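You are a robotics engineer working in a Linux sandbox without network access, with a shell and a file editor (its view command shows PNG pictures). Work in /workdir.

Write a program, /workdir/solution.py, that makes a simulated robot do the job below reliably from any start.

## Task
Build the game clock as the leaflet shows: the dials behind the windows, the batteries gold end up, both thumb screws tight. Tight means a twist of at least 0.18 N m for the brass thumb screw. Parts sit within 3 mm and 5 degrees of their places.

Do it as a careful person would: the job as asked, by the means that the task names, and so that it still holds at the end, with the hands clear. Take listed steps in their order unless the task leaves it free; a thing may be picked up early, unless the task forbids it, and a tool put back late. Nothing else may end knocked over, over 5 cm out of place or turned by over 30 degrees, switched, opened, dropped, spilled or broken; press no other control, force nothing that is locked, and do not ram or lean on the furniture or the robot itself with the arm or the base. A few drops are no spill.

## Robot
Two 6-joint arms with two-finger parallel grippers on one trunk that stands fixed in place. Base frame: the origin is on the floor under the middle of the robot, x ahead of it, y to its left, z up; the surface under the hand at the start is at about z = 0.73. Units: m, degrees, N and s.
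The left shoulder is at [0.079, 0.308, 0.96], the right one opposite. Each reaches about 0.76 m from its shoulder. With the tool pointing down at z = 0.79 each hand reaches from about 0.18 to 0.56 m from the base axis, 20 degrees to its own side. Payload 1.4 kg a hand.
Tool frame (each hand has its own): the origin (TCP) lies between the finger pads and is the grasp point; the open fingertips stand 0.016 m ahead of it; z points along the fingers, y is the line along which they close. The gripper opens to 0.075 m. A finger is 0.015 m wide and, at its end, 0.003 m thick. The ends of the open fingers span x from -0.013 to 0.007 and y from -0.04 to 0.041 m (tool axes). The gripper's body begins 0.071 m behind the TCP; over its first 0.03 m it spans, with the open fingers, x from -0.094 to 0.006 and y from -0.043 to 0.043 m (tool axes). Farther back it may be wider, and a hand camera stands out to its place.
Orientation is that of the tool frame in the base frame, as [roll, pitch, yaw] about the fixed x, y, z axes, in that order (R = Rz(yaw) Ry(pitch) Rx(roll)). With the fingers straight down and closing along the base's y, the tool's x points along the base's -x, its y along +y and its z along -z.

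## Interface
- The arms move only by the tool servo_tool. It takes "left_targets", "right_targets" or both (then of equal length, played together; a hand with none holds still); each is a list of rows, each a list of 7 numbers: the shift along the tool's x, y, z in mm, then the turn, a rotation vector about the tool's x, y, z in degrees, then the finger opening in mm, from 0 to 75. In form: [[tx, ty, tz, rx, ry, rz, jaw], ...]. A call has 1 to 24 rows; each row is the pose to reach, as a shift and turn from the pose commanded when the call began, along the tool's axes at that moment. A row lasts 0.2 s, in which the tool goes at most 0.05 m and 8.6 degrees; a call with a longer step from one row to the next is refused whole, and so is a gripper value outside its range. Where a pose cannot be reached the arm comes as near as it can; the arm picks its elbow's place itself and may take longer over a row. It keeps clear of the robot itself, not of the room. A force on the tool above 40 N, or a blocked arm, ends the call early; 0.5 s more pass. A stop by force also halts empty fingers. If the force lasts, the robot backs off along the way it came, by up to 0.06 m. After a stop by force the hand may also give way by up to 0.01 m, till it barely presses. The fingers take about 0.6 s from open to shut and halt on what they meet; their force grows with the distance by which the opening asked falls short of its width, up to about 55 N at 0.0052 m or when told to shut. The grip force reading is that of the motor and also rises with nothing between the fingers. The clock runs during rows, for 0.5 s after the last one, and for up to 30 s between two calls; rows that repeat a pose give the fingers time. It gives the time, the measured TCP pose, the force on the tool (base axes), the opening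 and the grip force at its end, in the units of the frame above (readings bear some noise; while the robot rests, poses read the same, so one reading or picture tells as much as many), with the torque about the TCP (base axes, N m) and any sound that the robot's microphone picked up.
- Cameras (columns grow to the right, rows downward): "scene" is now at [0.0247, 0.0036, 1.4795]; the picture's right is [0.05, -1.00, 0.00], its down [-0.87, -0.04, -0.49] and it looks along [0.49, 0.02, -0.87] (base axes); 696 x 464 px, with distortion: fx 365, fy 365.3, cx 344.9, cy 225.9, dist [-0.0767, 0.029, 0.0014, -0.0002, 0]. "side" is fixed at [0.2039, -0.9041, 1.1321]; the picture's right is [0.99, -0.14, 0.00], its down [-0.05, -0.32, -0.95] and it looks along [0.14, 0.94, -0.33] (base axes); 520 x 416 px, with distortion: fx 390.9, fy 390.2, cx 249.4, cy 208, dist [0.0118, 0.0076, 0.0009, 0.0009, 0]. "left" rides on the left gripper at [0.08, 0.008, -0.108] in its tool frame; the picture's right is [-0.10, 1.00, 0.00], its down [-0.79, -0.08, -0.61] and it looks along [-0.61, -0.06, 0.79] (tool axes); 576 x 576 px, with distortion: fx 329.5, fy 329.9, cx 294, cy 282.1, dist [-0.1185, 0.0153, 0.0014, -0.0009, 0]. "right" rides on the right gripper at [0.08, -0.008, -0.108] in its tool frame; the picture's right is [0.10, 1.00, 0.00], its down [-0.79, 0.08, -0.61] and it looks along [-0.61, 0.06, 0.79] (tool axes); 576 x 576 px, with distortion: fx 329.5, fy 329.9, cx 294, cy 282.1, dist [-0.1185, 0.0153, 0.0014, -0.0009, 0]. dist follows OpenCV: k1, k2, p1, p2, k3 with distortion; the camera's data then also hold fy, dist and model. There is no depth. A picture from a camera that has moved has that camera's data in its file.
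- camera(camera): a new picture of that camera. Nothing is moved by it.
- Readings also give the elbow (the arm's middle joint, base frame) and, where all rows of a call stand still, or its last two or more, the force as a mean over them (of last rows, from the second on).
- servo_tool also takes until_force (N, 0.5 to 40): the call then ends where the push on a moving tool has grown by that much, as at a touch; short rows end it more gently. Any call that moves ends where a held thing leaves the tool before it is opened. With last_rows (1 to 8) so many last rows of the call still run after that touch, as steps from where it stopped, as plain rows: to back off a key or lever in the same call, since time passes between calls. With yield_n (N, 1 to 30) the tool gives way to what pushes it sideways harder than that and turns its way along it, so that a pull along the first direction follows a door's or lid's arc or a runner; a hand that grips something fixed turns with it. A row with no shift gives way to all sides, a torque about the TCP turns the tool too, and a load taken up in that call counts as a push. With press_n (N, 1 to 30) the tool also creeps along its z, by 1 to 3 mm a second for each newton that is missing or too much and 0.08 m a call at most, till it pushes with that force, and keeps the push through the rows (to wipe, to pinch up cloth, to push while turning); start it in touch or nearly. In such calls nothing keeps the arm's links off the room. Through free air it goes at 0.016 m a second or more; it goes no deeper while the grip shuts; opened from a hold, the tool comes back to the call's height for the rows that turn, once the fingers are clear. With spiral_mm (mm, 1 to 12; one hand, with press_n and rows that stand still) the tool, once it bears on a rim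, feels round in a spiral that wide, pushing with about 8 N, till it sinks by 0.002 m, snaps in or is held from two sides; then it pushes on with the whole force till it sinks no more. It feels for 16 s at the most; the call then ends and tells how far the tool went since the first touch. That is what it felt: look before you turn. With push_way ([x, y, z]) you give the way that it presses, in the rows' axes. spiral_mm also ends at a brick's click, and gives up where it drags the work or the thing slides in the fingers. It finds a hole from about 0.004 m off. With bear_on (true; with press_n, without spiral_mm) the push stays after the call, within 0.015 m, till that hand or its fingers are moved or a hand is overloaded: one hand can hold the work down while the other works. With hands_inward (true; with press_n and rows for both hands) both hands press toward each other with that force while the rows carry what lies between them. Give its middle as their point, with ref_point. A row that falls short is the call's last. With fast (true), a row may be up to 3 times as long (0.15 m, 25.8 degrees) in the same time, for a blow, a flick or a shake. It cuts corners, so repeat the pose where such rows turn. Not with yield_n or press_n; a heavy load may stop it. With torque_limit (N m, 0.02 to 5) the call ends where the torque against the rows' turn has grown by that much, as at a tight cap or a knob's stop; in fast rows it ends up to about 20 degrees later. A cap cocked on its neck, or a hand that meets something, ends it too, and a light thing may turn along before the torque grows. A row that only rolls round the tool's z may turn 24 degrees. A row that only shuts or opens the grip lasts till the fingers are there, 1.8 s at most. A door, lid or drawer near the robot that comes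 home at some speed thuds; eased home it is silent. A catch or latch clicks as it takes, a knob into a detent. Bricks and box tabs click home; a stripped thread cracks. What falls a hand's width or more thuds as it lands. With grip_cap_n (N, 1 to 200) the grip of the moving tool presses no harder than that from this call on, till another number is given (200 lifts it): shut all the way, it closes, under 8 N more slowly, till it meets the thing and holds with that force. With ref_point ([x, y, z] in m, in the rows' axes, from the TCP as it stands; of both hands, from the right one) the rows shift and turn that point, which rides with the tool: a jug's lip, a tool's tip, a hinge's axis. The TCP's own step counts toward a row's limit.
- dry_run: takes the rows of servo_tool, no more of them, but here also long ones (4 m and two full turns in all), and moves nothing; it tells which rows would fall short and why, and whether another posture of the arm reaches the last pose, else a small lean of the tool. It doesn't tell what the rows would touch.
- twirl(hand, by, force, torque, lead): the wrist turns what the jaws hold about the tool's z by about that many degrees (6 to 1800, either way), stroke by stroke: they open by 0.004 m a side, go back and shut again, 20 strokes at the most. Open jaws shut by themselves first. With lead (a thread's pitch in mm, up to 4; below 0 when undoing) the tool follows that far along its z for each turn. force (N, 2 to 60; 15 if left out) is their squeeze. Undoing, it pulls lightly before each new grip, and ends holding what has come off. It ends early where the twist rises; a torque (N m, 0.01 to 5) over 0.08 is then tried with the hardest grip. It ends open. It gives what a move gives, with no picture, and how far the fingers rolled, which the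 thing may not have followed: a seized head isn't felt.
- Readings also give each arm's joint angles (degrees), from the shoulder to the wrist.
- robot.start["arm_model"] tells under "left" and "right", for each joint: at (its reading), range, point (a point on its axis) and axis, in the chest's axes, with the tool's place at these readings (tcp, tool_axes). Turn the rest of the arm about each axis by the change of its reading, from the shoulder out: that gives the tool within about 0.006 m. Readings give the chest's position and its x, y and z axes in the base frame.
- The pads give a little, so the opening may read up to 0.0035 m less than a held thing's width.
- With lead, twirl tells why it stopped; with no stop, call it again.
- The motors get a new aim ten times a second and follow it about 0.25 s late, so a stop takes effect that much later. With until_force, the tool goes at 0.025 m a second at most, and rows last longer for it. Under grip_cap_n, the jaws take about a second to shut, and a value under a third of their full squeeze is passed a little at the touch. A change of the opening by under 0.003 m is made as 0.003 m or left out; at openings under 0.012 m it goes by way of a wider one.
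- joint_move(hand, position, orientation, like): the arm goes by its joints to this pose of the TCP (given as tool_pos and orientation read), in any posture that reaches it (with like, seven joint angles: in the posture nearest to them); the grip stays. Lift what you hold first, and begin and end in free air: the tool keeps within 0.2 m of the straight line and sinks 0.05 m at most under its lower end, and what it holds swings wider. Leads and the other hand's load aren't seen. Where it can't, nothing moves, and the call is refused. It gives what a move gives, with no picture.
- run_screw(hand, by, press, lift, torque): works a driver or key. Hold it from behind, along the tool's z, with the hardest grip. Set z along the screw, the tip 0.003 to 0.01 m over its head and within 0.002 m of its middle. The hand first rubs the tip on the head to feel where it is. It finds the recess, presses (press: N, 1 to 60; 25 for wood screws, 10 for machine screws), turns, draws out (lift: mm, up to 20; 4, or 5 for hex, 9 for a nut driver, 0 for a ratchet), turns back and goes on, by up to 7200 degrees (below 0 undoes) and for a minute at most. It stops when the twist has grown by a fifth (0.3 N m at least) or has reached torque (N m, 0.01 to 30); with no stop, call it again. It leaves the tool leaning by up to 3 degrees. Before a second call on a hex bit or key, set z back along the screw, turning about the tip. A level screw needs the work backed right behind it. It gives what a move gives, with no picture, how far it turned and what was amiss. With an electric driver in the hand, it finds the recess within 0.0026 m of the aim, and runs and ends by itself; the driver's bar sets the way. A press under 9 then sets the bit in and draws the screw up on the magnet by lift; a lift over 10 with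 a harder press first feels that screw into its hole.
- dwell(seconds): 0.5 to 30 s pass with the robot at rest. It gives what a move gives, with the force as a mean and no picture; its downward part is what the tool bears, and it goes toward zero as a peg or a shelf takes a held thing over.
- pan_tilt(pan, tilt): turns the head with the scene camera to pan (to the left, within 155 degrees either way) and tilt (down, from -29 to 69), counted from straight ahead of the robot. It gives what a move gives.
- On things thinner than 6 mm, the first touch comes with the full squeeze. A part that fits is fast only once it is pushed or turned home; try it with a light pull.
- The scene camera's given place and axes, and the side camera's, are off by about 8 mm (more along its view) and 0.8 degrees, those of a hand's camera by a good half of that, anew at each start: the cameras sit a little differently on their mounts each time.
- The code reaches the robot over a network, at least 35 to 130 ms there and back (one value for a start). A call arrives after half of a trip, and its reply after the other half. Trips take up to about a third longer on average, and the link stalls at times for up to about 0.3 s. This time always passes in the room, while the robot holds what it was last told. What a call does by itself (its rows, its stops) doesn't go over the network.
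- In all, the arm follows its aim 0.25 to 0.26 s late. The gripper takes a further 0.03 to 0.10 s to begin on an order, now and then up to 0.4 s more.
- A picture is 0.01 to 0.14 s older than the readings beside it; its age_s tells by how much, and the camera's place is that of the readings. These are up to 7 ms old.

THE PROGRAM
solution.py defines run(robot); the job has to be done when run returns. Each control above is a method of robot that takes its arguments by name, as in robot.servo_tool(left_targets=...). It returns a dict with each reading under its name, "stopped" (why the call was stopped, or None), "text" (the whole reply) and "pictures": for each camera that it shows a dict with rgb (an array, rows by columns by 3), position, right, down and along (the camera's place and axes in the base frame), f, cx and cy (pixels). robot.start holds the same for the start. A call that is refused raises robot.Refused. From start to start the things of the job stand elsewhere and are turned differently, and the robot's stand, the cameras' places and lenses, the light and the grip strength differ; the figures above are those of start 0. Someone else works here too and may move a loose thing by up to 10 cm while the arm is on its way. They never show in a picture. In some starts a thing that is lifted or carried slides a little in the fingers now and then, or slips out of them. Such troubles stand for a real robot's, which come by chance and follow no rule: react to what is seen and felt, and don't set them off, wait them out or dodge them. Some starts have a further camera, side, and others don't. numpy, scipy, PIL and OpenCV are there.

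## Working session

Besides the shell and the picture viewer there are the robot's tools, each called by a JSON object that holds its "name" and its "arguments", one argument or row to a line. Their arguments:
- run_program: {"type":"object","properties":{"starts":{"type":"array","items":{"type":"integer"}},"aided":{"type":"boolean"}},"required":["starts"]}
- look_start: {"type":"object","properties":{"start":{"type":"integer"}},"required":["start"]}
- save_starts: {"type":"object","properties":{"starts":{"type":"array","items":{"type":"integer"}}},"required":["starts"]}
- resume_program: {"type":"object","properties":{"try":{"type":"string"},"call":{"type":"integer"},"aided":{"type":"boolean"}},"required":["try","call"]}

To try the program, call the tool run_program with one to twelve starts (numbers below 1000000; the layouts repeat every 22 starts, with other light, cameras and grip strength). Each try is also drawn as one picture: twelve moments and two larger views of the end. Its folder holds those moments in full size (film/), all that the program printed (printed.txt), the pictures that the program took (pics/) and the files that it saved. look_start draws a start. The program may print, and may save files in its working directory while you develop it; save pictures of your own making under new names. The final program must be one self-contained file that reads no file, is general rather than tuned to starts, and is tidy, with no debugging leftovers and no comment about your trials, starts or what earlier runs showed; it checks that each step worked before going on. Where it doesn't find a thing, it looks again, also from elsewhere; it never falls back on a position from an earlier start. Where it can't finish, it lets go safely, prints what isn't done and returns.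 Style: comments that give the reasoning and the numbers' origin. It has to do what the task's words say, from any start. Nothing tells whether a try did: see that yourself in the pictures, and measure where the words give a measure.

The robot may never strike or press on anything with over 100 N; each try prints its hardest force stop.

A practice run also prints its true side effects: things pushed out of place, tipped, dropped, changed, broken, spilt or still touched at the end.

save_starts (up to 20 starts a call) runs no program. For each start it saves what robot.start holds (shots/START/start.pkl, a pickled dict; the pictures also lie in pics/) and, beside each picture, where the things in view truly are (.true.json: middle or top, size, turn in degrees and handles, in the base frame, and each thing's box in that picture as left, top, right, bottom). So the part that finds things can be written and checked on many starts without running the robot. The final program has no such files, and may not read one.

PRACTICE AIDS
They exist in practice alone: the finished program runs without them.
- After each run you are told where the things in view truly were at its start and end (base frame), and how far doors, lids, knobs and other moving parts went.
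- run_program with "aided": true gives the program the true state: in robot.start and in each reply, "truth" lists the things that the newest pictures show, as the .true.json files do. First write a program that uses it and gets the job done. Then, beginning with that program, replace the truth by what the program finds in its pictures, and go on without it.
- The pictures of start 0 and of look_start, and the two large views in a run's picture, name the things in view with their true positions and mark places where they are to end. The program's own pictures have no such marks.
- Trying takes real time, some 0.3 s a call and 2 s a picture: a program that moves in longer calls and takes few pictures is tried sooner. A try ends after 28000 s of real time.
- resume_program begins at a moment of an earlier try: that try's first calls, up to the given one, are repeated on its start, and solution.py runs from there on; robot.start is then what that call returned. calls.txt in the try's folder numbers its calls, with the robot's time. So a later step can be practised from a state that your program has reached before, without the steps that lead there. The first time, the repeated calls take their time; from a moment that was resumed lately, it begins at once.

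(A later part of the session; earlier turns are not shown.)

```bash
cd /workdir; cat src/75_planning.py
```

```text
# ------------------------------------------------------------------------------- planning
# Costs are sums of small numbers, 1 for a mild drawback; what can't be done costs infinity.

RISE = 0.04  # how far the hand comes straight down on a part, and lifts it
STROKE_GAP = 10 * MM  # how much wider than a screw's head the fingers go back round it
STOPOVER = 4  # the cost of putting a part down to grip it anew
# The upright hand round the head of a screw that stands in the case, every 15 degrees of roll.
TWIRLS = pose(about(Z, np.arange(24) * 15 * DEG) @ FLANGE[:3, :3], 0.137 * Z)


def cheapest(costs):
    return np.unravel_index(np.argmin(costs), costs.shape)


class Move:
    """One carrying of a thing: the hand, its grip, and the thing's poses as they suit that grip.

    end: the number of the goal that it goes to, or None for a stopover.
    """

    def __init__(self, hand, grips, grip, start, goal, end):
        self.hand, self.grip, self.start, self.goal, self.end = hand, grip, start, goal, end
        self.tool, self.width = grips.tool[grip], grips.width[grip]
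        self.approach, self.opening = grips.approach[grip], grips.opening[grip]


class Planner:
    """Chooses hands, grips and places. Its tables of costs run over (pose, hand, grip)."""

    def __init__(self, world, hands):
        self.world, self.hands = world, hands
        self.grips = {kind: Grips(kind) for kind in PINCHES}
        self.seats = seats(self.grips)

    def strain(self, tools, low=0, high=RISE):
        """The cost of each hand's posture (last axis) on the straight way up from tool poses."""
        ends = np.array([shifted(tools, np.multiply.outer(rise, Z)) for rise in (low, high)])
        costs = []
        for hand in self.hands:
            q = solve(hand.arm.base, ends) - hand.arm.errors[0]
            spare = room(q).min(0)
            cost = 1.5 * np.clip(1 - spare / (20 * DEG), 0, 1) ** 2
            cost += np.clip(np.abs(q[0, ..., 4]) / (40 * DEG) - 1, 0, 2)
            costs.append(np.where(spare > 4 * DEG, cost, np.inf))
        # The wrist has to stay off the slab that the arms stand on.
        wrist = apply(ends[0], inv(FLANGE)[:3, 3])
        slab = np.where((wrist[..., 0] < 0.21) & (wrist[..., 2] < 0.96), np.inf, 0)
        return np.stack(costs, -1) + slab[..., None]

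    def stances(self, tools, width, scene, low=0, high=RISE, cost=0, usable=workable):
        """The costs of tools (pose, grip) that are open so wide, among the things of a scene."""
        low, width, cost = (np.broadcast_to(a, tools.shape[:2]) for a in (low, width, cost))
        cost = cost + 3 * np.abs(tools[..., 2, 1])
        costs = np.full((*tools.shape[:2], 2), np.inf)
        some = usable(tools) & np.isfinite(cost)
        costs[some] = cost[some, None] + self.strain(tools[some], low[some], high)
        for hand, table in zip(self.hands, np.moveaxis(costs, -1, 0)):
            for share in (0, 0.5, 1):
                some = np.isfinite(table)
                if some.any():
                    rise = low[some] + share * (high - low[some])
                    q = hand.arm.angles(shifted(tools[some], np.outer(rise, Z)))
                    clear = hand.clearance(q, width[some], scene=scene, cap=0.012, alone=True)
                    table[some] += np.where(clear > 3 * MM, 0.7 * (1 - clear / 0.012) ** 2, np.inf)
        return np.swapaxes(costs, 1, 2)

    def picks(self, thing, T, ghosts=(), gone=()):
        """The poses that are like T, and the costs of the grips on a thing that lies so.

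        ghosts: (shape, pose) of what will be there by then. gone: things that will not.
        """
        world, grips, poses = self.world, self.grips[thing.kind], alike(thing.kind, T)
        tools = poses[:, None] @ grips.approach
        cost = np.zeros(tools.shape[:2])
        for failure in thing.failures:
            cost += 3 * (norm(tools - failure).sum(-1) < 0.8)
        inside = [(t.shape, T @ t.local) for t in world.children(thing)]
        costs = self.stances(tools, grips.opening, world.obstacles(thing, *gone) + inside + list(ghosts), cost=cost)
        if thing.kind == "pane" and thing.parent:
            # The holder needs room to turn with the pane.
            v, g = np.nonzero(np.isfinite(costs).any(1) & (grips.opening > grips.width + WIDE + MM))
            turned = tools[v, g] @ inv(poses[v] @ grips.tool[g]) @ thing.parent.pose()
            points = self.outline("pane holder", turned)
            scene = world.obstacles(thing.parent, *gone) + list(ghosts)
            tight = nearest(points, np.zeros(points.shape[1]), scene, 0.01) < 3 * MM
            costs[v[tight], :, g[tight]] += 20
        return poses, costs

    def holding(self, thing):
        """The same for a thing that is in a hand: only the grip that it has is possible."""
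        grips = self.grips[thing.kind]
        off = gap(inv(thing.local), grips.tool)
        costs = np.full((1, 2, len(off)), np.inf)
        costs[0, self.world.arms.index(thing.parent),
              np.argmin(norm(off[:, :3]) + 0.05 * norm(off[:, 3:]) + 1e-4 * grips.cost)] = 0
        return thing.pose()[None], costs

    def puts(self, thing, seat, T):
        """The same for a seat, with the case at pose T."""
        grips, poses = self.grips[seat.kind], T @ seat.poses
        scene = self.world.obstacles(self.world.case, thing)
        return poses, self.stances(poses[:, None] @ grips.tool, grips.width + NARROW, scene,
                                   seat.drop, seat.over, seat.cost)

    def places(self, yaws):
        """Poses on a 2 cm grid on the table, where it is known and within reach."""
        ground, every = self.world.ground, np.s_[::2, ::2]
        fine = (ground.inside > 0.02) & (ground.apart > 0) & (ground.reach < 0.56) & (ground.reach > 0.18)
        spots = pose(p=ground.points.reshape(*ground.SIZE, 3)[every][fine[every]])
        return (spots[:, None] @ pose(about(Z, np.arange(yaws) * 2 * np.pi / yaws))).reshape(-1, 4, 4)

    def outline(self, kind, poses):
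        body = SHAPES[kind].body
        return apply(poses, body[::len(body) // 120 + 1])

    def elbow_room(self, kind, poses, scene, cap):
        """How far a kind at these poses stays from other things, the unknown and the table's edge."""
        ground, points = self.world.ground, self.outline(kind, poses)
        known = np.minimum(ground.at(ground.inside, points) + 0.01, ground.at(ground.apart, points) + 0.02)
        return np.minimum(known.min(1), nearest(points, np.zeros(points.shape[1]), scene, cap))

    def stopovers(self, thing, scene):
        """Poses on the table in which a thing could be left: the poses, rough costs of the
        grips there, and a fee for each."""
        kind, grips, found = thing.kind, self.grips[thing.kind], []
        for n, rest in enumerate(RESTING[kind]):
            upright = kind in ROUND and abs(rest[2, 2]) > 0.99
            places = self.world.rng.permutation(self.places(1 if upright else 12))[:1500]
            free = self.elbow_room(kind, places @ rest, scene, 0.05)
            order = np.argsort(-free, kind="stable")[:120 if n else 400]
            order = order[free[order] > 0.015]
            tools = alike(kind, rest)[:, None] @ grips.tool
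            some = workable(tools)
            widths = np.broadcast_to(grips.opening, some.shape)[some]
            some[some] = (apply(tools[some], hand_points(widths))[..., 2] - HAND_RADII).min(1) > 0
            costs = np.full((len(grips.tool), len(order), 2), np.inf)
            np.minimum.at(costs, np.nonzero(some)[1], self.strain(places[order] @ tools[some][:, None]))
            found.append((places[order] @ rest, np.moveaxis(costs, 0, -1),
                          STOPOVER + (n > 0) + 30 * (0.05 - free[order])))
        return map(np.concatenate, zip(*found))

    def plan(self, thing, goals, puts, ghosts=(), aside=False):
        """The cost of bringing a thing to one of the goals, and the next Move on that way.

        aside: that move has to be to a stopover, clear of the ghosts (things still to come).
        """
        grips = self.grips[thing.kind]
        starts, picks = self.holding(thing) if thing.root() else self.picks(thing, thing.pose())
        take, onward = picks.min(0) + grips.cost, puts.min(0)

        def move(goals, puts, final):
            end, h, g = cheapest(take + puts)
            return Move(self.hands[h], grips, g, starts[picks[:, h, g].argmin()], goals[end], end if final else None)

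        best = np.inf if aside else (take + onward).min(), move(goals, puts, True)
        # The pane could not be taken up again from the table.
        if best[0] < STOPOVER + 2 or thing.kind == "pane" and not aside:
            return best
        poses, rough, fees = self.stopovers(thing, self.world.obstacles(thing) + list(ghosts))
        if not len(poses):
            return best
        # What the rest of the way costs with each grip, and from each stopover.
        for _ in range(3):
            rest = fees + (rough + grips.cost + onward).min((1, 2))
            onward = np.minimum(onward, (rough + rest[:, None, None]).min(0))
        total = (take + rough).min((1, 2)) + rest
        for i in np.argsort(total)[:12]:
            if total[i] < best[0] - 0.5:
                stops, there = self.picks(thing, poses[i], ghosts)
                cost = (take + there).min() + fees[i] + (there + grips.cost + onward).min()
                if cost < best[0]:
                    best = cost, move(stops, there, False)
        return best

    def topple(self, thing):
        """The like for a rocker on its side, which no grip can lay flat. It is let go leaning
        50 degrees, and falls by itself from 33 degrees on."""
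        grips, scene = self.grips["rocker"], self.world.obstacles(thing)
        starts, picks = self.holding(thing) if thing.root() else self.picks(thing, thing.pose())
        take = picks.min(0) + grips.cost
        places = self.world.rng.permutation(self.places(12))[:1500]
        places = places[np.argsort(-self.elbow_room("rocker", places, scene, 0.06), kind="stable")[:60]]
        goals = np.concatenate([alike("rocker", T @ shifted(resting("rocker", (40, 0)), 4 * MM * Z)) for T in places])
        costs = take + self.stances(goals[:, None] @ grips.tool, grips.width + NARROW, scene, 3 * MM,
                                    cost=take.min(0), usable=lambda tools: tools[..., 2, 2] < -0.5)
        end, h, g = cheapest(costs)
        return costs.min(), Move(self.hands[h], grips, g, starts[picks[:, h, g].argmin()], goals[end], None)

    def twirls(self, sites, seat):
        """The cost of turning a screw with the case at these sites, as (site, roll, hand); the
        wrist needs 30 degrees to either side of that roll."""
        costs = self.strain(sites[:, None] @ pose(p=seat.local[:3, 3] * (1, 1, 0)) @ TWIRLS, -0.01, 0.03)
        return np.max([np.roll(costs, k, 1) for k in range(-2, 3)], 0)

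    def stroke(self, screw):
        """The best way to turn a screw that stands in the case: the hand, its grip, and the
        screw's poses (in the case) from the beginning of a stroke to its end."""
        grips, case = self.grips["screw"], self.world.case
        poses = pose(about(Z, -np.arange(24) * 15 * DEG), screw.local[:3, 3])
        costs = self.stances(case.pose() @ poses[:, None] @ grips.tool, grips.width + STROKE_GAP,
                             self.world.obstacles(screw), -3 * MM, 0.025, 3 * grips.cost)
        costs += (angle_between(grips.tool[:, :3, 2], -Z) / (20 * DEG)) ** 2
        # From 30 to 150 degrees a stroke; short strokes take long.
        lengths = range(3, 12)
        runs = np.array([np.mean([np.roll(costs, -k, 0) for k in range(n)], 0) + 10 / (n - 1) for n in lengths])
        n, first, h, g = cheapest(runs)
        if not np.isfinite(runs.min()):
            raise Trouble("no hand can get at a screw to turn it", case)
        return self.hands[h], grips.tool[g], np.roll(poses, -first, 0)[:lengths[n]]

    def site(self, case, todo, loose):
        """Where the case is best put for the seats still to do, of which the first must be
        possible there. Returns that pose and the loose parts in the way; None if it stays."""
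        world, ground = self.world, self.world.ground
        sites = np.concatenate([case.pose()[None], self.places(24)])
        cost = sum(np.minimum(self.twirls(sites, seat).min((1, 2)), 12) for seat in self.seats[-2:])
        order = np.r_[0, 1 + np.argsort(cost[1:] + world.rng.uniform(0, 6, len(sites) - 1))[:4000]]
        sites, cost = sites[order], cost[order]
        fixed = world.obstacles(case, *[t for t in loose if t.kind != "pane"])
        fee = np.where(self.elbow_room("case", sites, fixed, 0.02) > 0.012, 2.0, np.inf)
        points = self.outline("case", sites)
        cost += 20 * np.maximum(0.1 - ground.at(ground.free, points).min(1), 0)
        # A part close beside the case is hard to get at, and one closer still has to go first.
        apart = np.array([nearest(points, np.zeros(points.shape[1]), [(t.shape, t.pose())], 0.15) for t in loose])
        fee += np.where(apart < 0.02, STOPOVER + 1, np.maximum(1.5 - 25 * apart, 0)).sum(0)
        fee[0] = 0
        order = np.r_[0, 1 + np.argsort((cost + fee)[1:] + world.rng.uniform(0, 4, len(sites) - 1))[:250]]
        sites, cost, apart = sites[order], (cost + fee)[order], apart[:, order]

        order = [seat.kind for seat in todo]

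        def take(thing, ghosts=(), gone=()):
            return (self.picks(thing, thing.pose(), ghosts, gone)[1].min(0) + self.grips[thing.kind].cost).T

        def in_turn(thing, ghosts=()):
            """The costs of a part's grips once the parts before it are gone."""
            before = [t for t in loose if t.kind in order[:order.index(thing.kind)]]
            return take(thing, ghosts, [case] + before)

        def way(there, takes, detour):
            return np.minimum((there + takes).min((-1, -2)), there.min((-1, -2)) + takes.min() + detour)

        def effort(takes, sites=slice(None)):
            total = 0
            for n, (seat, g, there) in enumerate(works):
                ways = [way(there[sites], takes[t][g], np.inf if t.kind == "pane" else STOPOVER + 3)
                        for t in takes if t.kind == seat.kind]
                total += np.minimum(np.mean(ways or [0], 0), 14 if n else 1000)
            return total

        works = []
        for seat in todo:
            some = np.arange(len(seat.poses)) % (1 + (seat.kind in ROUND)) == 0
            v, g = np.nonzero(np.isfinite(seat.cost) & some[:, None])
            tools = sites[:, None] @ seat.poses[v] @ self.grips[seat.kind].tool[g]
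            works.append((seat, g, self.strain(tools, seat.drop[v, g], seat.over) + seat.cost[v, g, None]))
        takes = {thing: in_turn(thing) for thing in loose if thing.kind in order}
        cost[1:] += way(self.strain(sites[1:, None] @ self.grips["case"].tool), take(case), STOPOVER + 3)
        # The best few are checked with the case standing there, in the way of the fingers.
        best, hopes = (np.inf, 0, []), cost + effort(takes)
        for i in np.argsort(hopes)[:10]:
            if hopes[i] >= best[0]:
                break
            near = {t: d[i] for t, d in zip(loose, apart) if d[i] < 0.15 and t in takes}
            blockers = [t for t in near if near[t] < 0.02 and i]
            barred = {t: in_turn(t, [(case.shape, sites[i])]) for t in near if t not in blockers}
            total = cost[i] + effort(takes | barred, i) + sum(take(t).min() for t in blockers)
            if total < best[0]:
                best = total, i, blockers
        self.dev = best[0], hopes.min(), hopes[0]  # DEV
        return (sites[best[1]], best[2]) if best[1] else None
```

```bash
cd /workdir; cat src/80_handling.py
```

```text
# ------------------------------------------------------------------------------- handling

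# Weights in N, from how far the arm sags under them.
WEIGHTS = {"case": 7.0, "top": 1.0, "movement": 0.6, "pane": 0.5}


class Carry:
    """Carries out one Move: takes the thing up, and sets it down or into its seat."""

    def __init__(self, world, move, thing):
        self.world, self.move, self.thing, self.hand, self.arm = world, move, thing, move.hand, move.hand.arm

    def pads(self):
        return self.arm.tool() @ pose(p=PAD * Z)

    def shown(self, thing):
        return thing in self.world.things and thing.seen == self.world.pictures

    def grip(self, rise=0.0):
        return shifted(like(self.thing.kind, self.thing.pose(), self.move.start) @ self.move.approach, rise * Z)

    def approach(self):
        """Comes down on the thing in stages. Each picture shows whether it is still there, and
        the nearer ones where it is to a fraction of a millimetre."""
        hand, thing = self.hand, self.thing
        hand.grip(self.move.opening)
        planned, sightings = self.grip(), []
        for stage in range(3):
            if stage == 0:
                high = hand.raised(self.arm.angles(self.grip(RISE)), 0.07)
                if hand.clearance(high[None])[0] < 0.01:
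                    continue
                hand.travel(high)
            elif stage == 1:
                hand.travel(self.arm.angles(self.grip(RISE)))
            else:
                hand.glide(self.grip(0.012))
            belief = thing.belief
            hand.look()
            # The pane hardly shows edge on, but its holder does.
            sightings.append(stage > 0 and (self.shown(thing) or self.shown(thing.parent)))
            change = gap(planned, self.grip())
            say("  look", stage, self.shown(thing), thing.hidden, change)  # DEV
            if thing not in self.world.things or thing.belief < belief:
                raise Trouble(f"the {thing.kind} is not where it was", thing)
            if norm(change[:3]) > 8 * MM or norm(change[3:]) > 8 * DEG:
                raise Trouble(f"the {thing.kind} lies otherwise than it seemed")
        if not any(sightings):
            raise Trouble(f"the {thing.kind} can't be made out from above it", thing)

    def pick(self):
        world, hand, thing, move = self.world, self.hand, self.thing, self.move
        self.approach()
        # The joints stick, so the hand lands a millimetre or two off; by much more if it meets
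        # something. Across the fingers there is the most room for that.
        bias = np.zeros(6)
        for tolerance in (1.8 * MM, 2.2 * MM, 2.6 * MM, 3.2 * MM):
            hand.glide(self.grip() @ nudge(bias), 3 * MM, free=False)
            miss = gap(self.grip(), self.arm.tool())
            say("  miss", miss)  # DEV
            if norm(miss[:3] * (1, 0.6, 1)) < tolerance:
                break
            hand.glide(self.grip(0.012))
            bias[:3] -= 0.6 * np.clip(miss[:3], -3 * MM, 3 * MM)
        else:
            raise Trouble(f"the hand does not get down to the {thing.kind}", thing)
        hand.grip(0)
        say("  width %.1f of %.1f, %.0f N" % (self.arm.width / MM, move.width / MM, hand.reply[self.arm.name + "_grip_force"]))  # DEV
        # The pads give by up to 3.5 mm.
        if not max(move.width - 4 * MM, move.width / 3) < self.arm.width < move.width + 2.5 * MM:
            hand.grip(move.opening)
            world.unsettle(thing, spread((3, 3, 0.1), (0.1, 0.1, 5)))
            raise Trouble(f"the fingers did not close on the {thing.kind} as they should", thing)
        # The pads centre the thing and turn it flat to them; along them it stays as it was.
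        pads, ideal = self.pads(), self.arm.tool() @ inv(move.tool)
        stood = like(thing.kind, thing.pose(), move.start)
        off = gap(pads, stood @ move.approach @ inv(move.tool) @ inv(ideal) @ pads) * (1, 0, 1, 0, 1, 0)
        held = pads @ nudge(off) @ inv(pads) @ ideal
        if thing.kind == "pane":
            world.sought.discard("pane")
            world.reset(thing.parent, held @ inv(stood) @ thing.parent.pose(), spread((3, 3, 0.2), (0.2, 0.2, 3)))
        world.reset(thing, held, spread((1, 0.3, 1), (0.7, 1.5, 0.7)), self.arm, pads)
        thing.play = world.doubt(thing, spread((3, 0.1, 3), (0.3, 7, 0.3)), pads)
        hand.span = self.arm.width
        self.weigh(sum(WEIGHTS.get(t.kind, 0.2) for t in [thing] + world.children(thing)))
        hand.glide(shifted(self.arm.tool(), RISE * Z), 4 * MM)
        self.check_hold()

    def weigh(self, load):
        """The links bend unseen under a load, by about 0.4 degrees under the case."""
        self.world.moved(self.arm, abs(load - self.hand.load) * 8 * DEG)
        self.hand.load = load

    def check_hold(self):
        """Looks at the thing in the fingers, where it may have slid. Tells whether it showed."""
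        if self.hand.lost_hold():
            raise Trouble(f"the {self.thing.kind} slipped out of the fingers")
        self.world.unsettle(self.thing, spread((0.4, 0.03, 0.4), (0.05, 0.5, 0.05)), self.pads())
        before = self.thing.local  # DEV
        self.hand.look()
        say("  hold", self.shown(self.thing), self.thing.hidden, "case", self.shown(self.world.case), gap(before, self.thing.local))  # DEV
        return self.shown(self.thing)

    def aim(self, T):
        """The tool's pose that brings the thing to pose T."""
        return T @ inv(like(self.thing.kind, self.thing.local, inv(self.move.tool)))

    def let_go(self, parent, rise):
        hand = self.hand
        self.weigh(0)
        self.world.attach(self.thing, parent)
        hand.grip(self.move.width + NARROW)
        # A finger that lies under the thing has to be drawn out lengthwise.
        tool = self.arm.tool()
        hand.glide(shifted(tool, rise * (Z if workable(tool) else -tool[:3, 2])), 4 * MM, free=False)

    def put(self):
        """Sets the thing down on the table, and opens only when the table bears it."""
        world, hand, thing, goal = self.world, self.hand, self.thing, self.move.goal
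        hand.travel(self.arm.angles(self.aim(shifted(goal, RISE * Z))))
        self.check_hold()
        others = world.obstacles()
        if nearest(apply(goal, thing.shape.body)[None], np.zeros(len(thing.shape.body)), others, 0.01)[0] < 2 * MM:
            raise Trouble(f"the place for the {thing.kind} is no longer free")
        hand.glide(self.aim(shifted(goal, 0.01 * Z)))
        hand.glide(self.aim(shifted(goal, -3 * MM * Z)), 2 * MM, free=False)
        if hand.load > 1:
            self.weigh(0)
            hand.glide(self.aim(shifted(goal, -3 * MM * Z)), free=False)
        say("  down", gap(self.aim(goal), self.arm.tool()))  # DEV
        if thing.pose()[2, 3] > goal[2, 3] + 7 * MM:
            raise Trouble(f"something is under the {thing.kind}")
        self.let_go(None, RISE)
        world.reset(thing, goal, spread((3, 3, 0.2), (0.3, 0.3, 4)))
        thing.failures.clear()
        if not workable(self.arm.tool()):
            world.forget(thing)
        hand.look()
        say("  put", self.shown(thing), gap(goal, thing.pose()))  # DEV

    def insert(self, seat):
        """Puts the thing into its seat, and lets go once it is in."""
        world, hand, thing, case = self.world, self.hand, self.thing, self.world.case
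        local, drop = seat.poses[self.move.end], seat.drop[self.move.end, self.move.grip]

        def aim(height, aside=np.zeros(3)):
            return self.aim(case.pose() @ shifted(local @ pose(about(Z, aside[2])), (*aside[:2], height)))

        sightings, planned = [], aim(0)
        for stage in range(2):
            if stage:
                hand.glide(aim(seat.mouth + 5 * MM))
            else:
                hand.travel(self.arm.angles(aim(seat.over + 8 * MM * (seat.kind != "pane"))))
            belief = case.belief
            self.check_hold()
            sightings.append(self.shown(case) or not stage and self.peek(aim(seat.over + 0.015)))
            if case.belief < belief or stage and not any(sightings):
                raise Trouble("the case is not where it was", case)
            change = gap(planned, aim(0))
            if norm(change[:3]) > 12 * MM or norm(change[3:]) > 8 * DEG:
                raise Trouble(f"the case has moved, or the {thing.kind} in the fingers")
            if not stage and norm(seat.misfit(case, thing)[:2]) > 3 * MM:
                hand.travel(self.arm.angles(aim(seat.over)))
        self.peck(seat, aim, drop)
        self.let_go(case, seat.over - drop)
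        world.reset(thing, case.pose() @ seat.local, spread((0.5, 0.5, 1), 0.7), case)
        thing.play, seat.thing = world.doubt(thing, spread((3, 3, 5), 5)), thing

    def peek(self, hover):
        """Looks past a thing that hides the case, from one side or the other. Tells if it showed."""
        case = self.world.case
        asides = self.arm.angles(shifted(hover, np.outer((0.06, -0.06, 0.04, -0.04), case.pose()[:3, 1])))
        for q in asides[room(asides) > 2 * DEG][:3]:
            if self.hand.route(self.arm.q, q, self.hand.burden()):
                self.hand.travel(q)
                self.check_hold()
                if self.shown(case):
                    return True
        return False

    def peck(self, seat, aim, drop):
        """Works the thing down to the height at which it may be let go.

        Each stroke aims 8 mm past where the thing was held up, which presses with about 3 N.
        If it does not get on, it is lifted and tried again: where it landed tells how to aim
        better, and after a few tries the aim wanders outward, in case the pictures misled.
        """
        hand, level, stalls, bias = self.hand, seat.mouth, 0, np.zeros(3)
        way, reach = [], 8 * MM
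        for count in range(40):
            wander = max(stalls - 3, 0) ** 0.5 * np.array(
                [0.5 * MM * np.cos(2.4 * stalls), 0.5 * MM * np.sin(2.4 * stalls), 0.15 * DEG * np.sin(stalls)])
            start = aim(level + 4 * MM, wander + bias) if stalls else self.arm.tool()
            way.append(hand.straight(start, aim(max(level - reach, drop - 3 * MM), wander + bias), 2.5 * MM))
            hand.follow(np.vstack(way), free=False)
            now = seat.misfit(self.world.case, self.thing)
            say("  peck", count, "mouth %.1f drop %.1f" % (seat.mouth / MM, drop / MM), now)  # DEV
            if hand.lost_hold():
                break
            if now[2] < drop + 1.5 * MM or stalls >= 2 and now[2] < seat.inside:
                return
            if now[2] < level - 3.5 * MM:
                # It has gone in, so this is where the opening is.
                way, reach, level, stalls = [], 16 * MM, now[2], 0
                bias[:2] += wander[:2]
                continue
            bias[:2] -= 0.4 * np.clip(now[:2] - wander[:2], -3 * MM, 3 * MM)
            if stalls % 4 == 1:
                self.check_hold()
            way, reach, level, stalls = [], 8 * MM, seat.misfit(self.world.case, self.thing)[2], stalls + 1
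            way.append(hand.straight(self.arm.tool(), shifted(self.arm.tool(), 5 * MM * Z)))
        hand.glide(shifted(self.arm.tool(), (seat.over - now[2]) * Z), free=False)
        raise Trouble(f"the {self.thing.kind} does not go in", self.world.case)


class Twirl:
    """Runs a thumb screw down with the fingers, stroke by stroke, and tightens it."""
    PITCH, TRAVEL = 1.0 * MM, 6.3 * MM  # from where it stands on its thread, to the top's face
    NEEDED, AIM = 0.18, 0.25  # N m; the readings scatter by 0.04

    def __init__(self, world, seat, hand, tool, poses):
        self.world, self.seat, self.screw, self.hand, self.arm = world, seat, seat.thing, hand, hand.arm
        # 2 mm deeper than a pinch, so that the pads cover the whole rim.
        self.tool, self.first, self.span = shifted(tool, -2 * MM * Z), poses[0, :3, :3], (len(poses) - 1) * 15 * DEG
        self.opening = 23.6 * MM + STROKE_GAP
        self.idle = [0.07]  # torques read while the screw ran freely: mostly the wrist's own friction

    def aim(self, angle, rise=0.0):
        """The tool's pose so far into a stroke. The screw turns clockwise, seen from above."""
        foot = (*self.seat.local[:2, 3], self.screw.local[2, 3] + rise)
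        return self.world.case.pose() @ pose(about(Z, -np.asarray(angle)) @ self.first, foot) @ self.tool

    def roll(self, start, end, rise=0.0, **options):
        angles = np.linspace(start, end, int(abs(end - start) / (6.5 * DEG)) + 2)[1:]
        self.hand.follow(self.arm.angles(self.aim(angles, rise)), free=self.hand.jaw > 0, **options)
        return self.hand.reply[self.arm.name + "_ft_torque"][2]

    def look(self):
        case, belief = self.world.case, self.world.case.belief
        before = case.pose()
        self.world.unsettle(case, spread((0.4, 0.4, 0), (0, 0, 0.2)))
        self.hand.look()
        say("  screw", self.screw.seen == self.world.pictures, case.seen == self.world.pictures, self.seat.misfit(case, self.screw))  # DEV
        if case.belief < belief or norm(gap(before, case.pose())[:3]) > 0.01:
            raise Trouble("the case is not where it was", case)

    def firm_up(self):
        """Turns on in steps of 3 degrees, reading the twist. Returns what it surely reached."""
        twists = [0, 0]
        for angle in np.arange(3 * DEG, min(self.span, 45 * DEG), 3 * DEG):
            twists.append(self.roll(angle - 3 * DEG, angle) - np.median(self.idle))
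            if min(twists[-2:]) > self.AIM:
                break
        say("  twists", np.round(twists, 2), np.median(self.idle))  # DEV
        return np.minimum(twists[1:], twists[:-1]).max(), angle

    def run(self):
        hand, seat, screw = self.hand, self.seat, self.screw
        hand.grip(self.opening)
        hand.travel(self.arm.angles(self.aim(0, 0.025)))
        self.look()
        hand.glide(self.aim(0, 0.012))
        self.look()
        hand.glide(self.aim(0), 3 * MM, free=False)
        lowest, turned, firm = seat.local[2, 3] - self.TRAVEL, 0, 0
        # Half as many turns again as it takes.
        while turned < 1.5 * 2 * np.pi * self.TRAVEL / self.PITCH and firm < 4:
            hand.grip(0)
            if self.arm.width < 19 * MM:
                hand.grip(self.opening)
                raise Trouble("the fingers missed a screw's head", screw)
            if firm:
                twist, angle = self.firm_up()
                seat.twist = max(seat.twist, twist)
                firm = 4 if twist > self.AIM else firm + 1 if twist > 0.1 else 0
            else:
                try:
                    torque, angle = self.roll(0, self.span, -MM, torque_limit=0.2), self.span
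                    firm = int(torque > np.median(self.idle) + 0.12)
                    self.idle += [torque] * (not firm)
                except Stopped as stop:
                    say("  ", stop)  # DEV
                    firm, angle = 1, norm(gap(self.aim(0), self.arm.tool())[3:])
            screw.local[2, 3] = max(screw.local[2, 3] - self.PITCH * angle / (2 * np.pi), lowest)
            hand.grip(self.opening)
            if firm < 4:
                self.roll(angle, 0)
            if firm or (turned + angle) // (2 * np.pi) > turned // (2 * np.pi):
                self.world.unsettle(screw, spread((0, 0, 1), 0))
                self.look()
            turned += angle
        say("  turned %.0f" % (turned / DEG))  # DEV
        hand.glide(shifted(self.arm.tool(), 0.025 * Z), 4 * MM, free=False)
        self.look()
        if seat.twist < self.NEEDED:
            raise Trouble("a screw does not get tight", screw)
```

```bash
cd /workdir; cat src/85_job.py; cat dev/runner.py dev/ed.py
```

```text
# ------------------------------------------------------------------------------------ job

class Builder:
    """Goes through the leaflet, one move at a time, and picks itself up when one goes wrong."""
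    PATIENCE = 12  # moves, good or bad, that one step of the leaflet may take

    def __init__(self, robot):
        self.world = World(robot.start)
        self.hands = [Hand(robot, self.world, arm) for arm in self.world.arms]
        self.scout, self.planner = Scout(self.world, self.hands), Planner(self.world, self.hands)
        self.seats = self.planner.seats
        self.active = self.hands[0]  # the hand that moved last
        self.site = None  # where the case is to go, and the parts that are in the way there
        self.placed = False  # the case stands where it can be worked on
        self.closed = 0  # the number of seats that are shut in, the top's included

    def use(self, hand):
        """Gives the table to one hand."""
        self.active = next(other for other in self.hands if other is not hand)
        self.active.park()
        self.active = hand
        return hand

    def todo(self):
        return [seat for seat in self.seats[self.closed:] if seat.thing is None]

    def loose(self):
        seated = [seat.thing for seat in self.seats]
        return [t for t in self.world.things if t.kind in PINCHES and t.kind != "case" and t not in seated]

    # -- finding things

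    def missing(self, seats):
        """The kinds of which fewer have been seen twice than these seats need."""
        kinds = [seat.kind for seat in seats]
        known = [t.kind for t in self.loose() if (t.parent if t.kind == "pane" and not t.root() else t).belief > 1]
        cases = [self.world.case] if self.world.case else self.world.named("case")
        return {kind for kind in kinds if known.count(kind) < kinds.count(kind)} | \
            (set() if any(case.belief > 1 for case in cases) else {"case"})

    def survey(self):
        """Looks over the table with both hands in turn, until all parts are known and a further
        picture would add less than about 250 square cm."""
        for hand in self.hands:
            hand.grip(0)
            hand.look()
        gains = [np.inf]
        for turns in range(10):
            hand = self.use(self.hands[turns % 2])
            gains += [self.scout.sweep(hand) for _ in range(4)]
            if turns and not self.missing(self.seats) and max(gains[-5], gains[-1]) < 45:
                break

    def nearest_hand(self, point):
        return min(self.hands, key=lambda hand: norm(hand.arm.base[:3, 3] - point)
                   - 0.1 * (hand is self.active) + (hand.held() is not None))

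    def inspect(self, thing, **options):
        """Looks at a thing from elsewhere, with the hand that is nearer. Tells if it showed."""
        return self.scout.inspect(self.use(self.nearest_hand(thing.middle())), thing, **options)

    def seek(self, seats):
        """Looks for what these seats lack: first again at what was seen but once, then over the
        table, beginning where it has been forgotten. Tells whether all is found."""
        for thing in list(self.world.children(None)):
            if thing.belief == 1 and thing in self.world.things and thing.kind in self.missing(seats):
                self.inspect(thing)
        for turns in range(6):
            if not self.missing(seats):
                break
            if turns == 2:
                self.scout.covered[:] = 0
            hand = self.use(self.hands[(self.hands.index(self.active) + (turns > 0)) % 2])
            for _ in range(3):
                if self.missing(seats):
                    self.scout.sweep(hand)
        return not self.missing(seats)

    def find(self, seats):
        if not self.seek(seats):
            raise Trouble("not found: " + ", ".join(self.missing(seats)))

    def choose_case(self):
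        """Settles which thing is the case, and makes sure which side its windows are on."""
        self.find([])
        case = self.world.named("case")[0]
        for _ in range(4):
            if case.facing < 3 and case in self.world.things:
                self.inspect(case)
        say("facing %.1f" % case.facing)  # DEV
        if case not in self.world.things or case.facing < 1:
            raise Trouble("the case's windows can't be made out")
        self.world.case = case

    # -- moving things

    def carry(self, thing, plan, seat=None):
        """Makes the next move of a plan (cost, Move). Tells whether that reached the goal."""
        cost, move = plan
        if not np.isfinite(cost):
            raise Trouble(f"there is no way to bring the {thing.kind} to its place", thing)
        say(thing.kind, move.hand.arm.name, "cost %.1f" % cost, move.end, "tilt %.0f/%.0f" % tuple(angle_between(np.array([move.start @ move.tool, move.goal @ move.tool])[:, :3, 2], -Z) / DEG), "skew %.0f" % (norm(gap(move.tool, move.approach)[3:]) / DEG), "t", move.hand.reply["time_s"])  # DEV
        self.use(move.hand)
        carry = Carry(self.world, move, thing)
        if not thing.root():
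            try:
                carry.pick()
            except Trouble:
                thing.failures.append(move.start @ move.approach)
                raise
        if seat and move.end is not None:
            carry.insert(seat)
        else:
            carry.put()
        return move.end is not None

    def set_down(self, thing):
        """Puts what a hand holds on the table, wherever there is room."""
        anywhere = np.zeros((1, 2, len(self.planner.grips[thing.kind].tool)))
        self.carry(thing, self.planner.plan(thing, thing.pose()[None], anywhere, aside=True))

    def choose_site(self):
        """The case mostly stands too far out for the hands to work in it."""
        self.seek(self.todo())
        self.site = self.planner.site(self.world.case, self.todo(), self.loose())
        self.placed = self.site is None
        say("site", self.site and (np.round(self.site[0][:2, 3], 3), round(np.arctan2(self.site[0][1, 0], self.site[0][0, 0]) / DEG), [t.kind for t in self.site[1]]), np.round(self.planner.dev, 1))  # DEV

    def move_case(self):
        """Makes one move toward that. After trouble, the site is chosen anew."""
        case, planner, (site, blockers) = self.world.case, self.planner, self.site
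        self.site = None
        if blockers:
            thing = blockers[0]
            seat = next(seat for seat in self.seats if seat.kind == thing.kind)
            if thing in self.world.things:
                self.carry(thing, planner.plan(thing, *planner.puts(thing, seat, site), [(case.shape, site)], True))
            self.site = site, blockers[1:]
        else:
            self.placed = self.carry(case, planner.plan(case, *planner.picks(case, site)))
            self.site = None if self.placed else (site, [])

    def install(self, seat):
        """Makes one move toward filling a seat."""
        self.find([seat])
        things = [t for t in self.loose() if t.kind == seat.kind]
        things = [t for t in things if t.root()] or things
        plans = [self.planner.topple(t) if t.kind == "rocker" and abs(t.pose()[2, 2]) < 0.5 else
                 self.planner.plan(t, *self.planner.puts(t, seat, self.world.case.pose())) for t in things]
        best = np.argmin([plan[0] + 3 * (t.belief < 2) for t, plan in zip(things, plans)])
        if not np.isfinite(plans[best][0]):
            # It may be the case's place that stands in the way.
            self.placed = self.closed > 0
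        if self.carry(things[best], plans[best], seat):
            self.confirm(seat)

    def confirm(self, seat):
        """Looks whether a part sits in its seat; if not, it is a loose part again."""
        world, thing = self.world, seat.thing
        self.active.look()
        if thing.seen < world.pictures and not thing.hidden:
            self.inspect(thing, distance=0.17)
        off = seat.misfit(world.case, thing)
        say("  seated", thing.seen == world.pictures, thing.hidden, thing.belief, off)  # DEV
        # Along the line of sight a picture is good to about 3 mm.
        if thing.belief <= 0 or norm(off[:2]) > 3 * MM or off[2] > 4 * MM or norm(off[3:]) > 5 * DEG:
            seat.thing = None
            world.attach(thing, None)
            raise Trouble(f"the {thing.kind} is not in its seat", thing)
        if all(other.kind != seat.kind for other in self.todo()):
            world.sought.discard(seat.kind)
            for spare in [t for t in self.loose() if t.kind == seat.kind]:
                world.forget(spare)
        if seat.kind == "top":
            self.close_case(seat)

    def close_case(self, seat):
        """From here on the case and its top are one thing, and nothing inside shows."""
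        world, case = self.world, self.world.case
        for thing in world.children(case):
            world.forget(thing)
        case.kind, case.shape = "closed case", SHAPES["closed case"]
        world.sought = world.sought - {"case"} | {"closed case"}
        self.closed = self.seats.index(seat) + 1

    def tighten(self, seat):
        hand, tool, poses = self.planner.stroke(seat.thing)
        say("twirl", hand.arm.name, "tilt %.0f" % (angle_between(tool[:3, 2], -Z) / DEG), "stroke", 15 * len(poses) - 15, "t", hand.reply["time_s"])  # DEV
        Twirl(self.world, seat, self.use(hand), tool, poses).run()

    # -- when something goes wrong

    def recover(self, trouble):
        """Backs off, and finds out where things are now."""
        world, hand, suspect = self.world, self.active, trouble.thing
        if hand.lost_hold():
            suspect, hand.load = hand.held(), 0
            print(f"The {suspect.kind} was dropped.")
            self.scout.forget(suspect.middle(), 0.25)
            if suspect is world.case:
                world.reset(suspect, pose(suspect.pose()[:3, :3], (*suspect.pose()[:2, 3], TABLE)), spread(10, 3))
                suspect.belief = 1
            else:
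                world.forget(suspect)
        if hand.arm.tool()[2, 3] < TABLE + 0.2:
            hand.rise(0.07)
        if suspect is not None and not suspect.root():
            self.scout.forget(suspect.middle(), 0.15)
            if suspect.kind == "pane" and suspect in world.things:
                suspect = suspect.parent
            for _ in range(2):
                if suspect not in world.things or self.inspect(suspect):
                    break
            else:
                suspect.belief = min(suspect.belief, 1) - 1
                if suspect.parent is None and suspect is not world.case:
                    world.forget(suspect)

    # -- the whole job

    def next_step(self):
        """The name of the first step that is still to do, and a function that makes one move of it."""
        world = self.world
        for seat in self.seats[self.closed:]:
            if seat.thing and seat.thing.belief <= 0:
                print(f"The {seat.kind} has come out again.")
                world.forget(seat.thing)
                world.sought.add(seat.kind)
                seat.thing = None
        if world.case is None:
            return "finding the case", self.choose_case
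        todo, held = self.todo(), self.active.held()
        if held and not (self.placed and todo and held.kind == todo[0].kind):
            return f"putting down the {held.kind}", lambda: self.set_down(held)
        if world.case.belief < 2:
            return "finding the case", lambda: self.find([])
        if not self.placed:
            return ("moving the case", self.move_case) if self.site else ("choosing its place", self.choose_site)
        if todo:
            return f"the {todo[0].kind} (part {self.seats.index(todo[0]) + 1})", lambda: self.install(todo[0])
        for seat in self.seats[-2:]:
            if seat.twist < Twirl.NEEDED:
                return f"tightening screw {self.seats.index(seat) - 8}", lambda: self.tighten(seat)
        return None, None

    def build(self):
        tries = {}
        while (step := self.next_step())[0]:
            name, move = step
            tries[name] = tries.get(name, 0) + 1
            if tries[name] > self.PATIENCE:
                print(f"Giving up on {name}.")
                return
            self.mark(name)  # DEV
            self.attempt(move)

    def attempt(self, move):
        """Makes a move; after trouble it recovers, and from trouble in that as well."""
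        for _ in range(3):
            try:
                return move()
            except Trouble as trouble:
                print(f"Trouble: {trouble}.")
                move = lambda trouble=trouble: self.recover(trouble)

    def finish(self):
        """Puts down what is held, takes the hands clear and says how things stand."""
        for hand in self.hands:
            if hand.held():
                self.attempt(lambda: self.set_down(hand.held()))
        for hand in sorted(self.hands, key=lambda hand: hand is not self.active):
            self.active = hand
            self.attempt(hand.park)
        undone = [f"the {seat.kind} is not in" for seat in self.todo()]
        undone += ["a screw is not tight" for seat in self.seats[-2:] if seat.thing and seat.twist < Twirl.NEEDED]
        twists = " and ".join(f"{seat.twist:.2f}" for seat in self.seats[-2:])
        print("Not done: " + "; ".join(undone) if undone else f"The clock is built; its screws took {twists} N m.")

    def mark(self, *a):  # DEV
        pass  # DEV


def run(robot):
    builder = Builder(robot)
    builder.attempt(builder.survey)
    builder.build()
    builder.finish()
import os; os.environ['OMP_NUM_THREADS']='1'; os.environ['OPENBLAS_NUM_THREADS']='1'
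import sys; sys.path.insert(0,'/workdir/dev')
from rig import *
def run(robot): whole(robot)
def sub(f,a,b,n=1):
    f='/workdir/src/'+f if '/' not in f else f
    s=open(f).read(); assert s.count(a)>=1,(f,a); open(f,'w').write(s.replace(a,b,n))
def between(f,a,b,new):
    """replaces from a up to (not including) b; b=None: to the end"""
    f='/workdir/src/'+f if '/' not in f else f
    s=open(f).read(); i=s.index(a); j=s.index(b,i+1) if b else len(s); open(f,'w').write(s[:i]+new+s[j:])
```

```bash
cd /workdir; cat dev/rig.py dev/mock.py; cat runs/031_start10/log.txt | grep -v "^  screw" | tail -60 | cut -c1-170
```

```text
"""development wrapper: logs everything for replay, saves checkpoints for resume_program"""
import sys,pickle,time,cv2,numpy as np,traceback,glob,os
sys.path.insert(0,'/workdir/dev')
import sol
from sol import *
np.set_printoptions(precision=2,suppress=True,linewidth=200)
LOG=open('rec.pkl','wb')
def rec(*a): pickle.dump(a,LOG);LOG.flush()
def hlog(self,what,*a):
    if what=='read': rec('read',{k:v for k,v in a[0].items() if k!='pictures'})
    elif what=='look':
        p=dict(a[0]);p['rgb']=cv2.imencode('.png',p['rgb'])[1];rec('look',self.arm.name,p,[x.side.copy() for x in self.world.arms],pickle.dumps((self.world.arms,self.world.things,self.world.P[:72+6*26,:72+6*26].astype(float),self.world.pictures,self.world.case,self.world.sought)))
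    else: rec(what,self.arm.name,*a)
Hand.log=hlog
class Counted:
    def __init__(s,robot,n=0): s.robot,s.n,s.start,s.Refused=robot,n,robot.start,robot.Refused
    def __getattr__(s,k):
        def f(**kw):
            s.n+=1;return getattr(s.robot,k)(**kw)
        return f
def checkpoint(b,name):
    r=b.hands[0].robot
    for h in b.hands: h.robot=None;h.reply={k:v for k,v in h.reply.items() if k!='pictures'}
    pickle.dump((b,r.n),open('c%d.pkl'%r.n,'wb'));print('== %s | call %d look %d t %.0f cpu %.0f'%(name,r.n,b.world.pictures,b.active.reply['time_s'],time.process_time()))
    for h in b.hands: h.robot=r
Builder.mark=checkpoint
def restore(robot,path):
    b,n=pickle.load(open(path,'rb'));r=Counted(robot,n) if robot else None
    for h in b.hands: h.robot=r
    for t in b.world.things: t.shape=SHAPES[t.kind]
    if not hasattr(b,'placed'): b.placed=b.world.case is not None and b.site is None
    old=b.seats;b.planner=Planner(b.world,b.hands);b.seats=b.planner.seats
    for s,o in zip(b.seats,old): s.thing,s.twist=o.thing,o.twist
    return b
def begin(robot):
    rec('start',robot.start)
    return Builder(Counted(robot))
def inventory(b):
    for t in b.world.things:
        T=t.pose();print('  ',t.kind,t.belief,np.round(t.middle()*1000),'yaw %.0f tilt %.0f'%(np.arctan2(T[1,0],T[0,0])/DEG,angle_between(T[:3,2],Z)/DEG))
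def quiet(f):
    def g(*a):
        out=sys.stdout;sys.stdout=open('log.txt','w',buffering=1)
        try: f(*a)
        except Exception: traceback.print_exc(file=sys.stdout);print('CRASH')
        sys.stdout=out;L=open('log.txt').read().splitlines();T={}
        for l in L:
            if l.startswith(('Trouble','Giving','The ','CRASH')): T[l[:90]]=T.get(l[:90],0)+1
        print(' | '.join('%dx %s'%(n,l.replace('Trouble: ','')) for l,n in T.items())[:600])
    return g
@quiet
def whole(robot):
    b=begin(robot);b.attempt(b.survey);inventory(b);b.build();b.finish();checkpoint(b,'end')
@quiet
def onward(robot,path):
    b=restore(robot,path);b.build();b.finish();checkpoint(b,'end')
"""mock.py run [checkpoint] : plays the job from a checkpoint with an ideal arm and perfect sight"""
from rr import *
import re
def ideal():
    def send(self,aims,**o):
        self.calls=getattr(self,'calls',0)+1+len(aims)//24;self.reply['time_s']+=.2*len(aims)+.6
        self.aim=aims[-1]
    def follow(self,path,free=True,**o):
        path=np.array(path)
        if room(path).min() < -DEG: raise Trouble("a move is out of reach")
        send(self,list(path));self.arm.q=path[-1].copy();self.reply[self.arm.name+'_ft_torque']=[0,0,.5 if o.get('torque_limit') or len(path)==1 else 0]
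        return np.zeros(6)
    def grip(self,w,**o):
        self.jaw=w;self.arm.width=w if w else getattr(self,'want',0)
    def look(self):
        w=self.world;w.pictures+=1
        for t in w.things: t.seen,t.hidden,t.belief=w.pictures,False,4
    Hand.send,Hand.follow,Hand.grip,Hand.look=send,follow,grip,look
    Hand.sync=lambda s:None
    i0=Carry.__init__
    def init(s,w,m,t): i0(s,w,m,t);m.hand.want=m.width
    Carry.__init__=init
    t0=Twirl.__init__
    def tinit(s,*a): t0(s,*a);s.hand.want=.022
    Twirl.__init__=tinit
    Builder.seek=lambda s,seats:not s.missing(seats)
    Builder.PATIENCE=5
def restore(path):
    b,n=pickle.load(open(path,'rb'))
    for t in b.world.things: t.shape=SHAPES[t.kind]
    if not hasattr(b,'placed'): b.placed=b.world.case is not None and b.site is None
    old=b.seats;b.planner=Planner(b.world,b.hands);b.seats=b.planner.seats
    for s,o in zip(b.seats,old): s.thing,s.twist=o.thing,o.twist
    return b
def cp(run,n=None):
    d=glob.glob(f'/workdir/runs/{run}*')[0] if not os.path.isdir(f'/workdir/runs/{run}') else f'/workdir/runs/{run}'
    return d+'/c%d.pkl'%(n or min(int(re.findall(r'c(\d+).pkl',f)[0]) for f in glob.glob(d+'/c*.pkl')))
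if __name__=='__main__':
    ideal();verbose='v' in sys.argv
    if not verbose:
        s0=sol.say;sol.say=lambda *a:None if str(a[0]).startswith('  ') else s0(*a)
    for r in [a for a in sys.argv[1:] if a!='v']:
        r,*n=r.split(':');b=restore(cp(r,*map(int,n)));t=time.time();print('#####',r,compare(b.world,int(r.split('start')[1]),False))
        for x in b.world.things: x.belief=max(x.belief,2)
        b.build();b.finish();print('cpu %.0f'%(time.time()-t))
  hold True False case True [-0.1, -0.0, -0.1, -0.0, -0.0, 0.0]
  peck 0 mouth 8.9 drop 0.0 [0.1, -0.3, 4.1, -0.2, 0.1, 0.0]
  peck 1 mouth 8.9 drop 0.0 [1.8, 1.1, 4.1, 0.6, -0.4, 0.0]
  peck 2 mouth 8.9 drop 0.0 [1.1, 0.6, 3.8, 0.6, -0.3, 0.0]
  hold True False case True [0.0, -0.0, 0.4, -0.1, 0.0, 0.0]
  peck 3 mouth 8.9 drop 0.0 [-0.3, 0.0, 4.7, 0.6, -0.1, 0.0]
  peck 4 mouth 8.9 drop 0.0 [-2.2, 1.7, 4.7, 0.7, 0.4, 0.0]
  peck 5 mouth 8.9 drop 0.0 [0.4, -1.9, 4.1, 0.1, -0.2, 0.0]
  peck 6 mouth 8.9 drop 0.0 [0.2, 0.2, -3.1, 0.0, 0.4, 0.0]
  seated True False 4 [0.1, 0.4, 1.6, 0.0, 0.1, 0.0]
== the screw (part 11) | call 326 look 104 t 640 cpu 83
screw left cost 2.9 2 tilt 5/60 skew 0 t 429.6
  look 0 True False [0.1, -0.1, -0.1, 0.1, -0.1, 0.1]
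  look 1 True False [-0.6, -0.1, 0.1, 1.7, 0.7, 2.9]
  look 2 True False [-0.8, 0.0, 0.2, 1.7, 0.9, 2.9]
  miss [2.9, 1.5, 2.1, -0.7, 0.3, 0.1]
  miss [-0.5, -0.9, -1.5, -0.0, 0.3, -0.1]
  width 22.4 of 23.6, 53 N
  hold True False case False [-0.6, -0.0, -0.3, -0.1, 0.6, -0.0]
  hold True False case False [-0.1, 0.0, -0.1, 0.0, 0.2, -0.0]
  hold True False case True [0.1, 0.0, 0.3, -0.1, 0.3, -0.0]
  hold True False case True [-0.1, 0.0, 0.0, 0.0, 0.1, -0.0]
  peck 0 mouth 8.9 drop 0.0 [-1.0, 0.8, 0.8, -0.2, 0.1, 0.0]
  seated True False 4 [0.1, -0.0, -1.4, -0.1, 0.3, 0.0]
== tightening screw 1 | call 352 look 112 t 684 cpu 86
twirl left tilt 0 stroke 150 t 683.8
   the left arm was stopped: stopped in row 16 (left hand): the torque grew by the amount asked; the commanded pose is now the measured one
  twists [0.   0.   0.16 0.24 0.21 0.28 0.26] 0.05
  turned 2202
== tightening screw 2 | call 464 look 122 t 968 cpu 90
twirl left tilt 0 stroke 150 t 967.7
   the left arm was stopped: stopped in row 16 (left hand): the torque grew by the amount asked; the commanded pose is now the measured one
  twists [0.   0.   0.2  0.19 0.25 0.27 0.33] 0.07
  turned 2205
The screw has come out again.
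== the screw (part 11) | call 575 look 132 t 1255 cpu 93
Trouble: not found: screw.
== the screw (part 11) | call 622 look 150 t 1375 cpu 101
Trouble: not found: screw.
== the screw (part 11) | call 670 look 168 t 1490 cpu 108
Trouble: not found: screw.
== the screw (part 11) | call 719 look 186 t 1608 cpu 116
Trouble: not found: screw.
== the screw (part 11) | call 769 look 204 t 1728 cpu 124
Trouble: not found: screw.
== the screw (part 11) | call 817 look 222 t 1839 cpu 132
Trouble: not found: screw.
== the screw (part 11) | call 865 look 240 t 1950 cpu 140
Trouble: not found: screw.
== the screw (part 11) | call 916 look 258 t 2070 cpu 146
Trouble: not found: screw.
== the screw (part 11) | call 960 look 276 t 2163 cpu 152
Trouble: not found: screw.
== the screw (part 11) | call 1011 look 295 t 2283 cpu 160
Trouble: not found: screw.
== the screw (part 11) | call 1058 look 313 t 2396 cpu 168
Trouble: not found: screw.
Giving up on the screw (part 11).
Not done: the screw is not in
== end | call 1108 look 331 t 2494 cpu 176
```

```bash
cd /workdir/dev; cat rr.py vw.py | cut -c1-220
```

```text
"""reading and replaying rec.pkl"""
import os; os.environ['OMP_NUM_THREADS']='1'; os.environ['OPENBLAS_NUM_THREADS']='1'
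import pickle,glob
from rp import *
def load(run):
    d=(glob.glob(f'/workdir/runs/{run}')+glob.glob(f'/workdir/runs/{run}*'))[0];f=open(d+'/rec.pkl','rb');L=[]
    while True:
        try: L.append(pickle.load(f))
        except (EOFError,pickle.UnpicklingError): return L
def pic(p): return dict(p,rgb=cv2.imdecode(p['rgb'],1))
def play(run,each=None,log=False,limit=999,L=None):
    L=L or load(run);w=World(L[0][1]);n=0
    if log: w.note=lambda arm,view,k,f,tag:f and print('     %s %s sc %.2f sup %.2f ag %.2f sp %.2f sh %.2f'%(k,tag,f.score,f.support,f.agree,f.spill,f.share))
    for x in L:
        if x[0]=='read':
            for a in w.arms: q=a.q;a.read(x[1]);w.moved(a,norm(a.q-q))
        if x[0]=='look':
            a=w.arms[x[1]=='right'];p=pic(x[2])
            for b,s in zip(w.arms,x[3]): b.side=s
            if log: print('view',n)
            v=w.digest(a,p);n+=1
            if each: each(w,a,v,p)
            if n>=limit: break
    return w
def gmap(w):
    g=w.ground;im=np.zeros(g.SIZE+(3,),np.uint8);im[g.room>0]=(60,60,60);im[g.inside>0]=(0,90,90);im[g.bare>0]=(0,160,160);im[(g.strange>0)&(g.bare==0)]+=np.uint8((90,0,0));im[g.free<0,2]=220
    im=cv2.resize(im,None,fx=3,fy=3,interpolation=0)
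    for t in w.things:
        p=(apply(t.pose(),t.shape.body)[:,1::-1]-g.CORNER[::-1])/g.CELL*3+1
        cv2.polylines(im,[cv2.convexHull(p.astype(np.int32))],True,(255,255,0))
    return np.ascontiguousarray(im[::-1,::-1])
"""vw.py run idx... : re-digests logged looks from their snapshots. idx may be n or n:x0,y0,size (crop)"""
from rr import *
def looks(run): return [x for x in load(run) if x[0]=='look']
def redo(x,log=True):
    w=World.__new__(World);w.arms,w.things,P,w.pictures,w.case,w.sought=pickle.loads(x[4]);arms,things=w.arms,w.things
    for t in things: t.shape=SHAPES[t.kind]
    w.P=np.zeros((72+240,)*2);w.P[:len(P),:len(P)]=P;w.ground=Ground(arms);w.rng=np.random.default_rng(0)
    if log: w.note=lambda arm,view,k,f,tag:f and print('     %s %s sc %.2f sup %.2f ag %.2f sp %.2f sh %.2f'%(k,tag,f.score,f.support,f.agree,f.spill,f.share),f.motion/np.repeat((MM,DEG),3))
    a=w.arms[x[1]=='right'];p=pic(x[2]);return w,a,w.digest(a,p),p
def tile(ims,n=3):
    ims=ims+[0*ims[0]]*(-len(ims)%n) if len(ims)>n else ims
    return np.vstack([np.hstack(ims[i:i+n]) for i in range(0,len(ims),n)])
if __name__=='__main__':
    L=looks(sys.argv[1]);print(len(L),'looks');ims=[];raw='raw' in sys.argv;quiet='q' in sys.argv
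    for s in sys.argv[2:]:
        if s in('raw','q'): continue
        i,*c=s.split(':');print('look',i);w,a,v,p=redo(L[int(i)],not quiet)
        x0,y0,n=map(int,c[0].split(',')) if c else (0,0,576);k=576/n
        im=cv2.resize(bright(p['rgb'],v.exposure),None,fx=k,fy=k,interpolation=cv2.INTER_CUBIC) if raw else draw(w,a,v,p['rgb'],k)
        ims.append(cv2.resize(im[int(y0*k):int(y0*k)+(576 if c else 480),int(x0*k):int(x0*k)+576],(576,576 if c else 480)))
    save('a',tile(ims))
```

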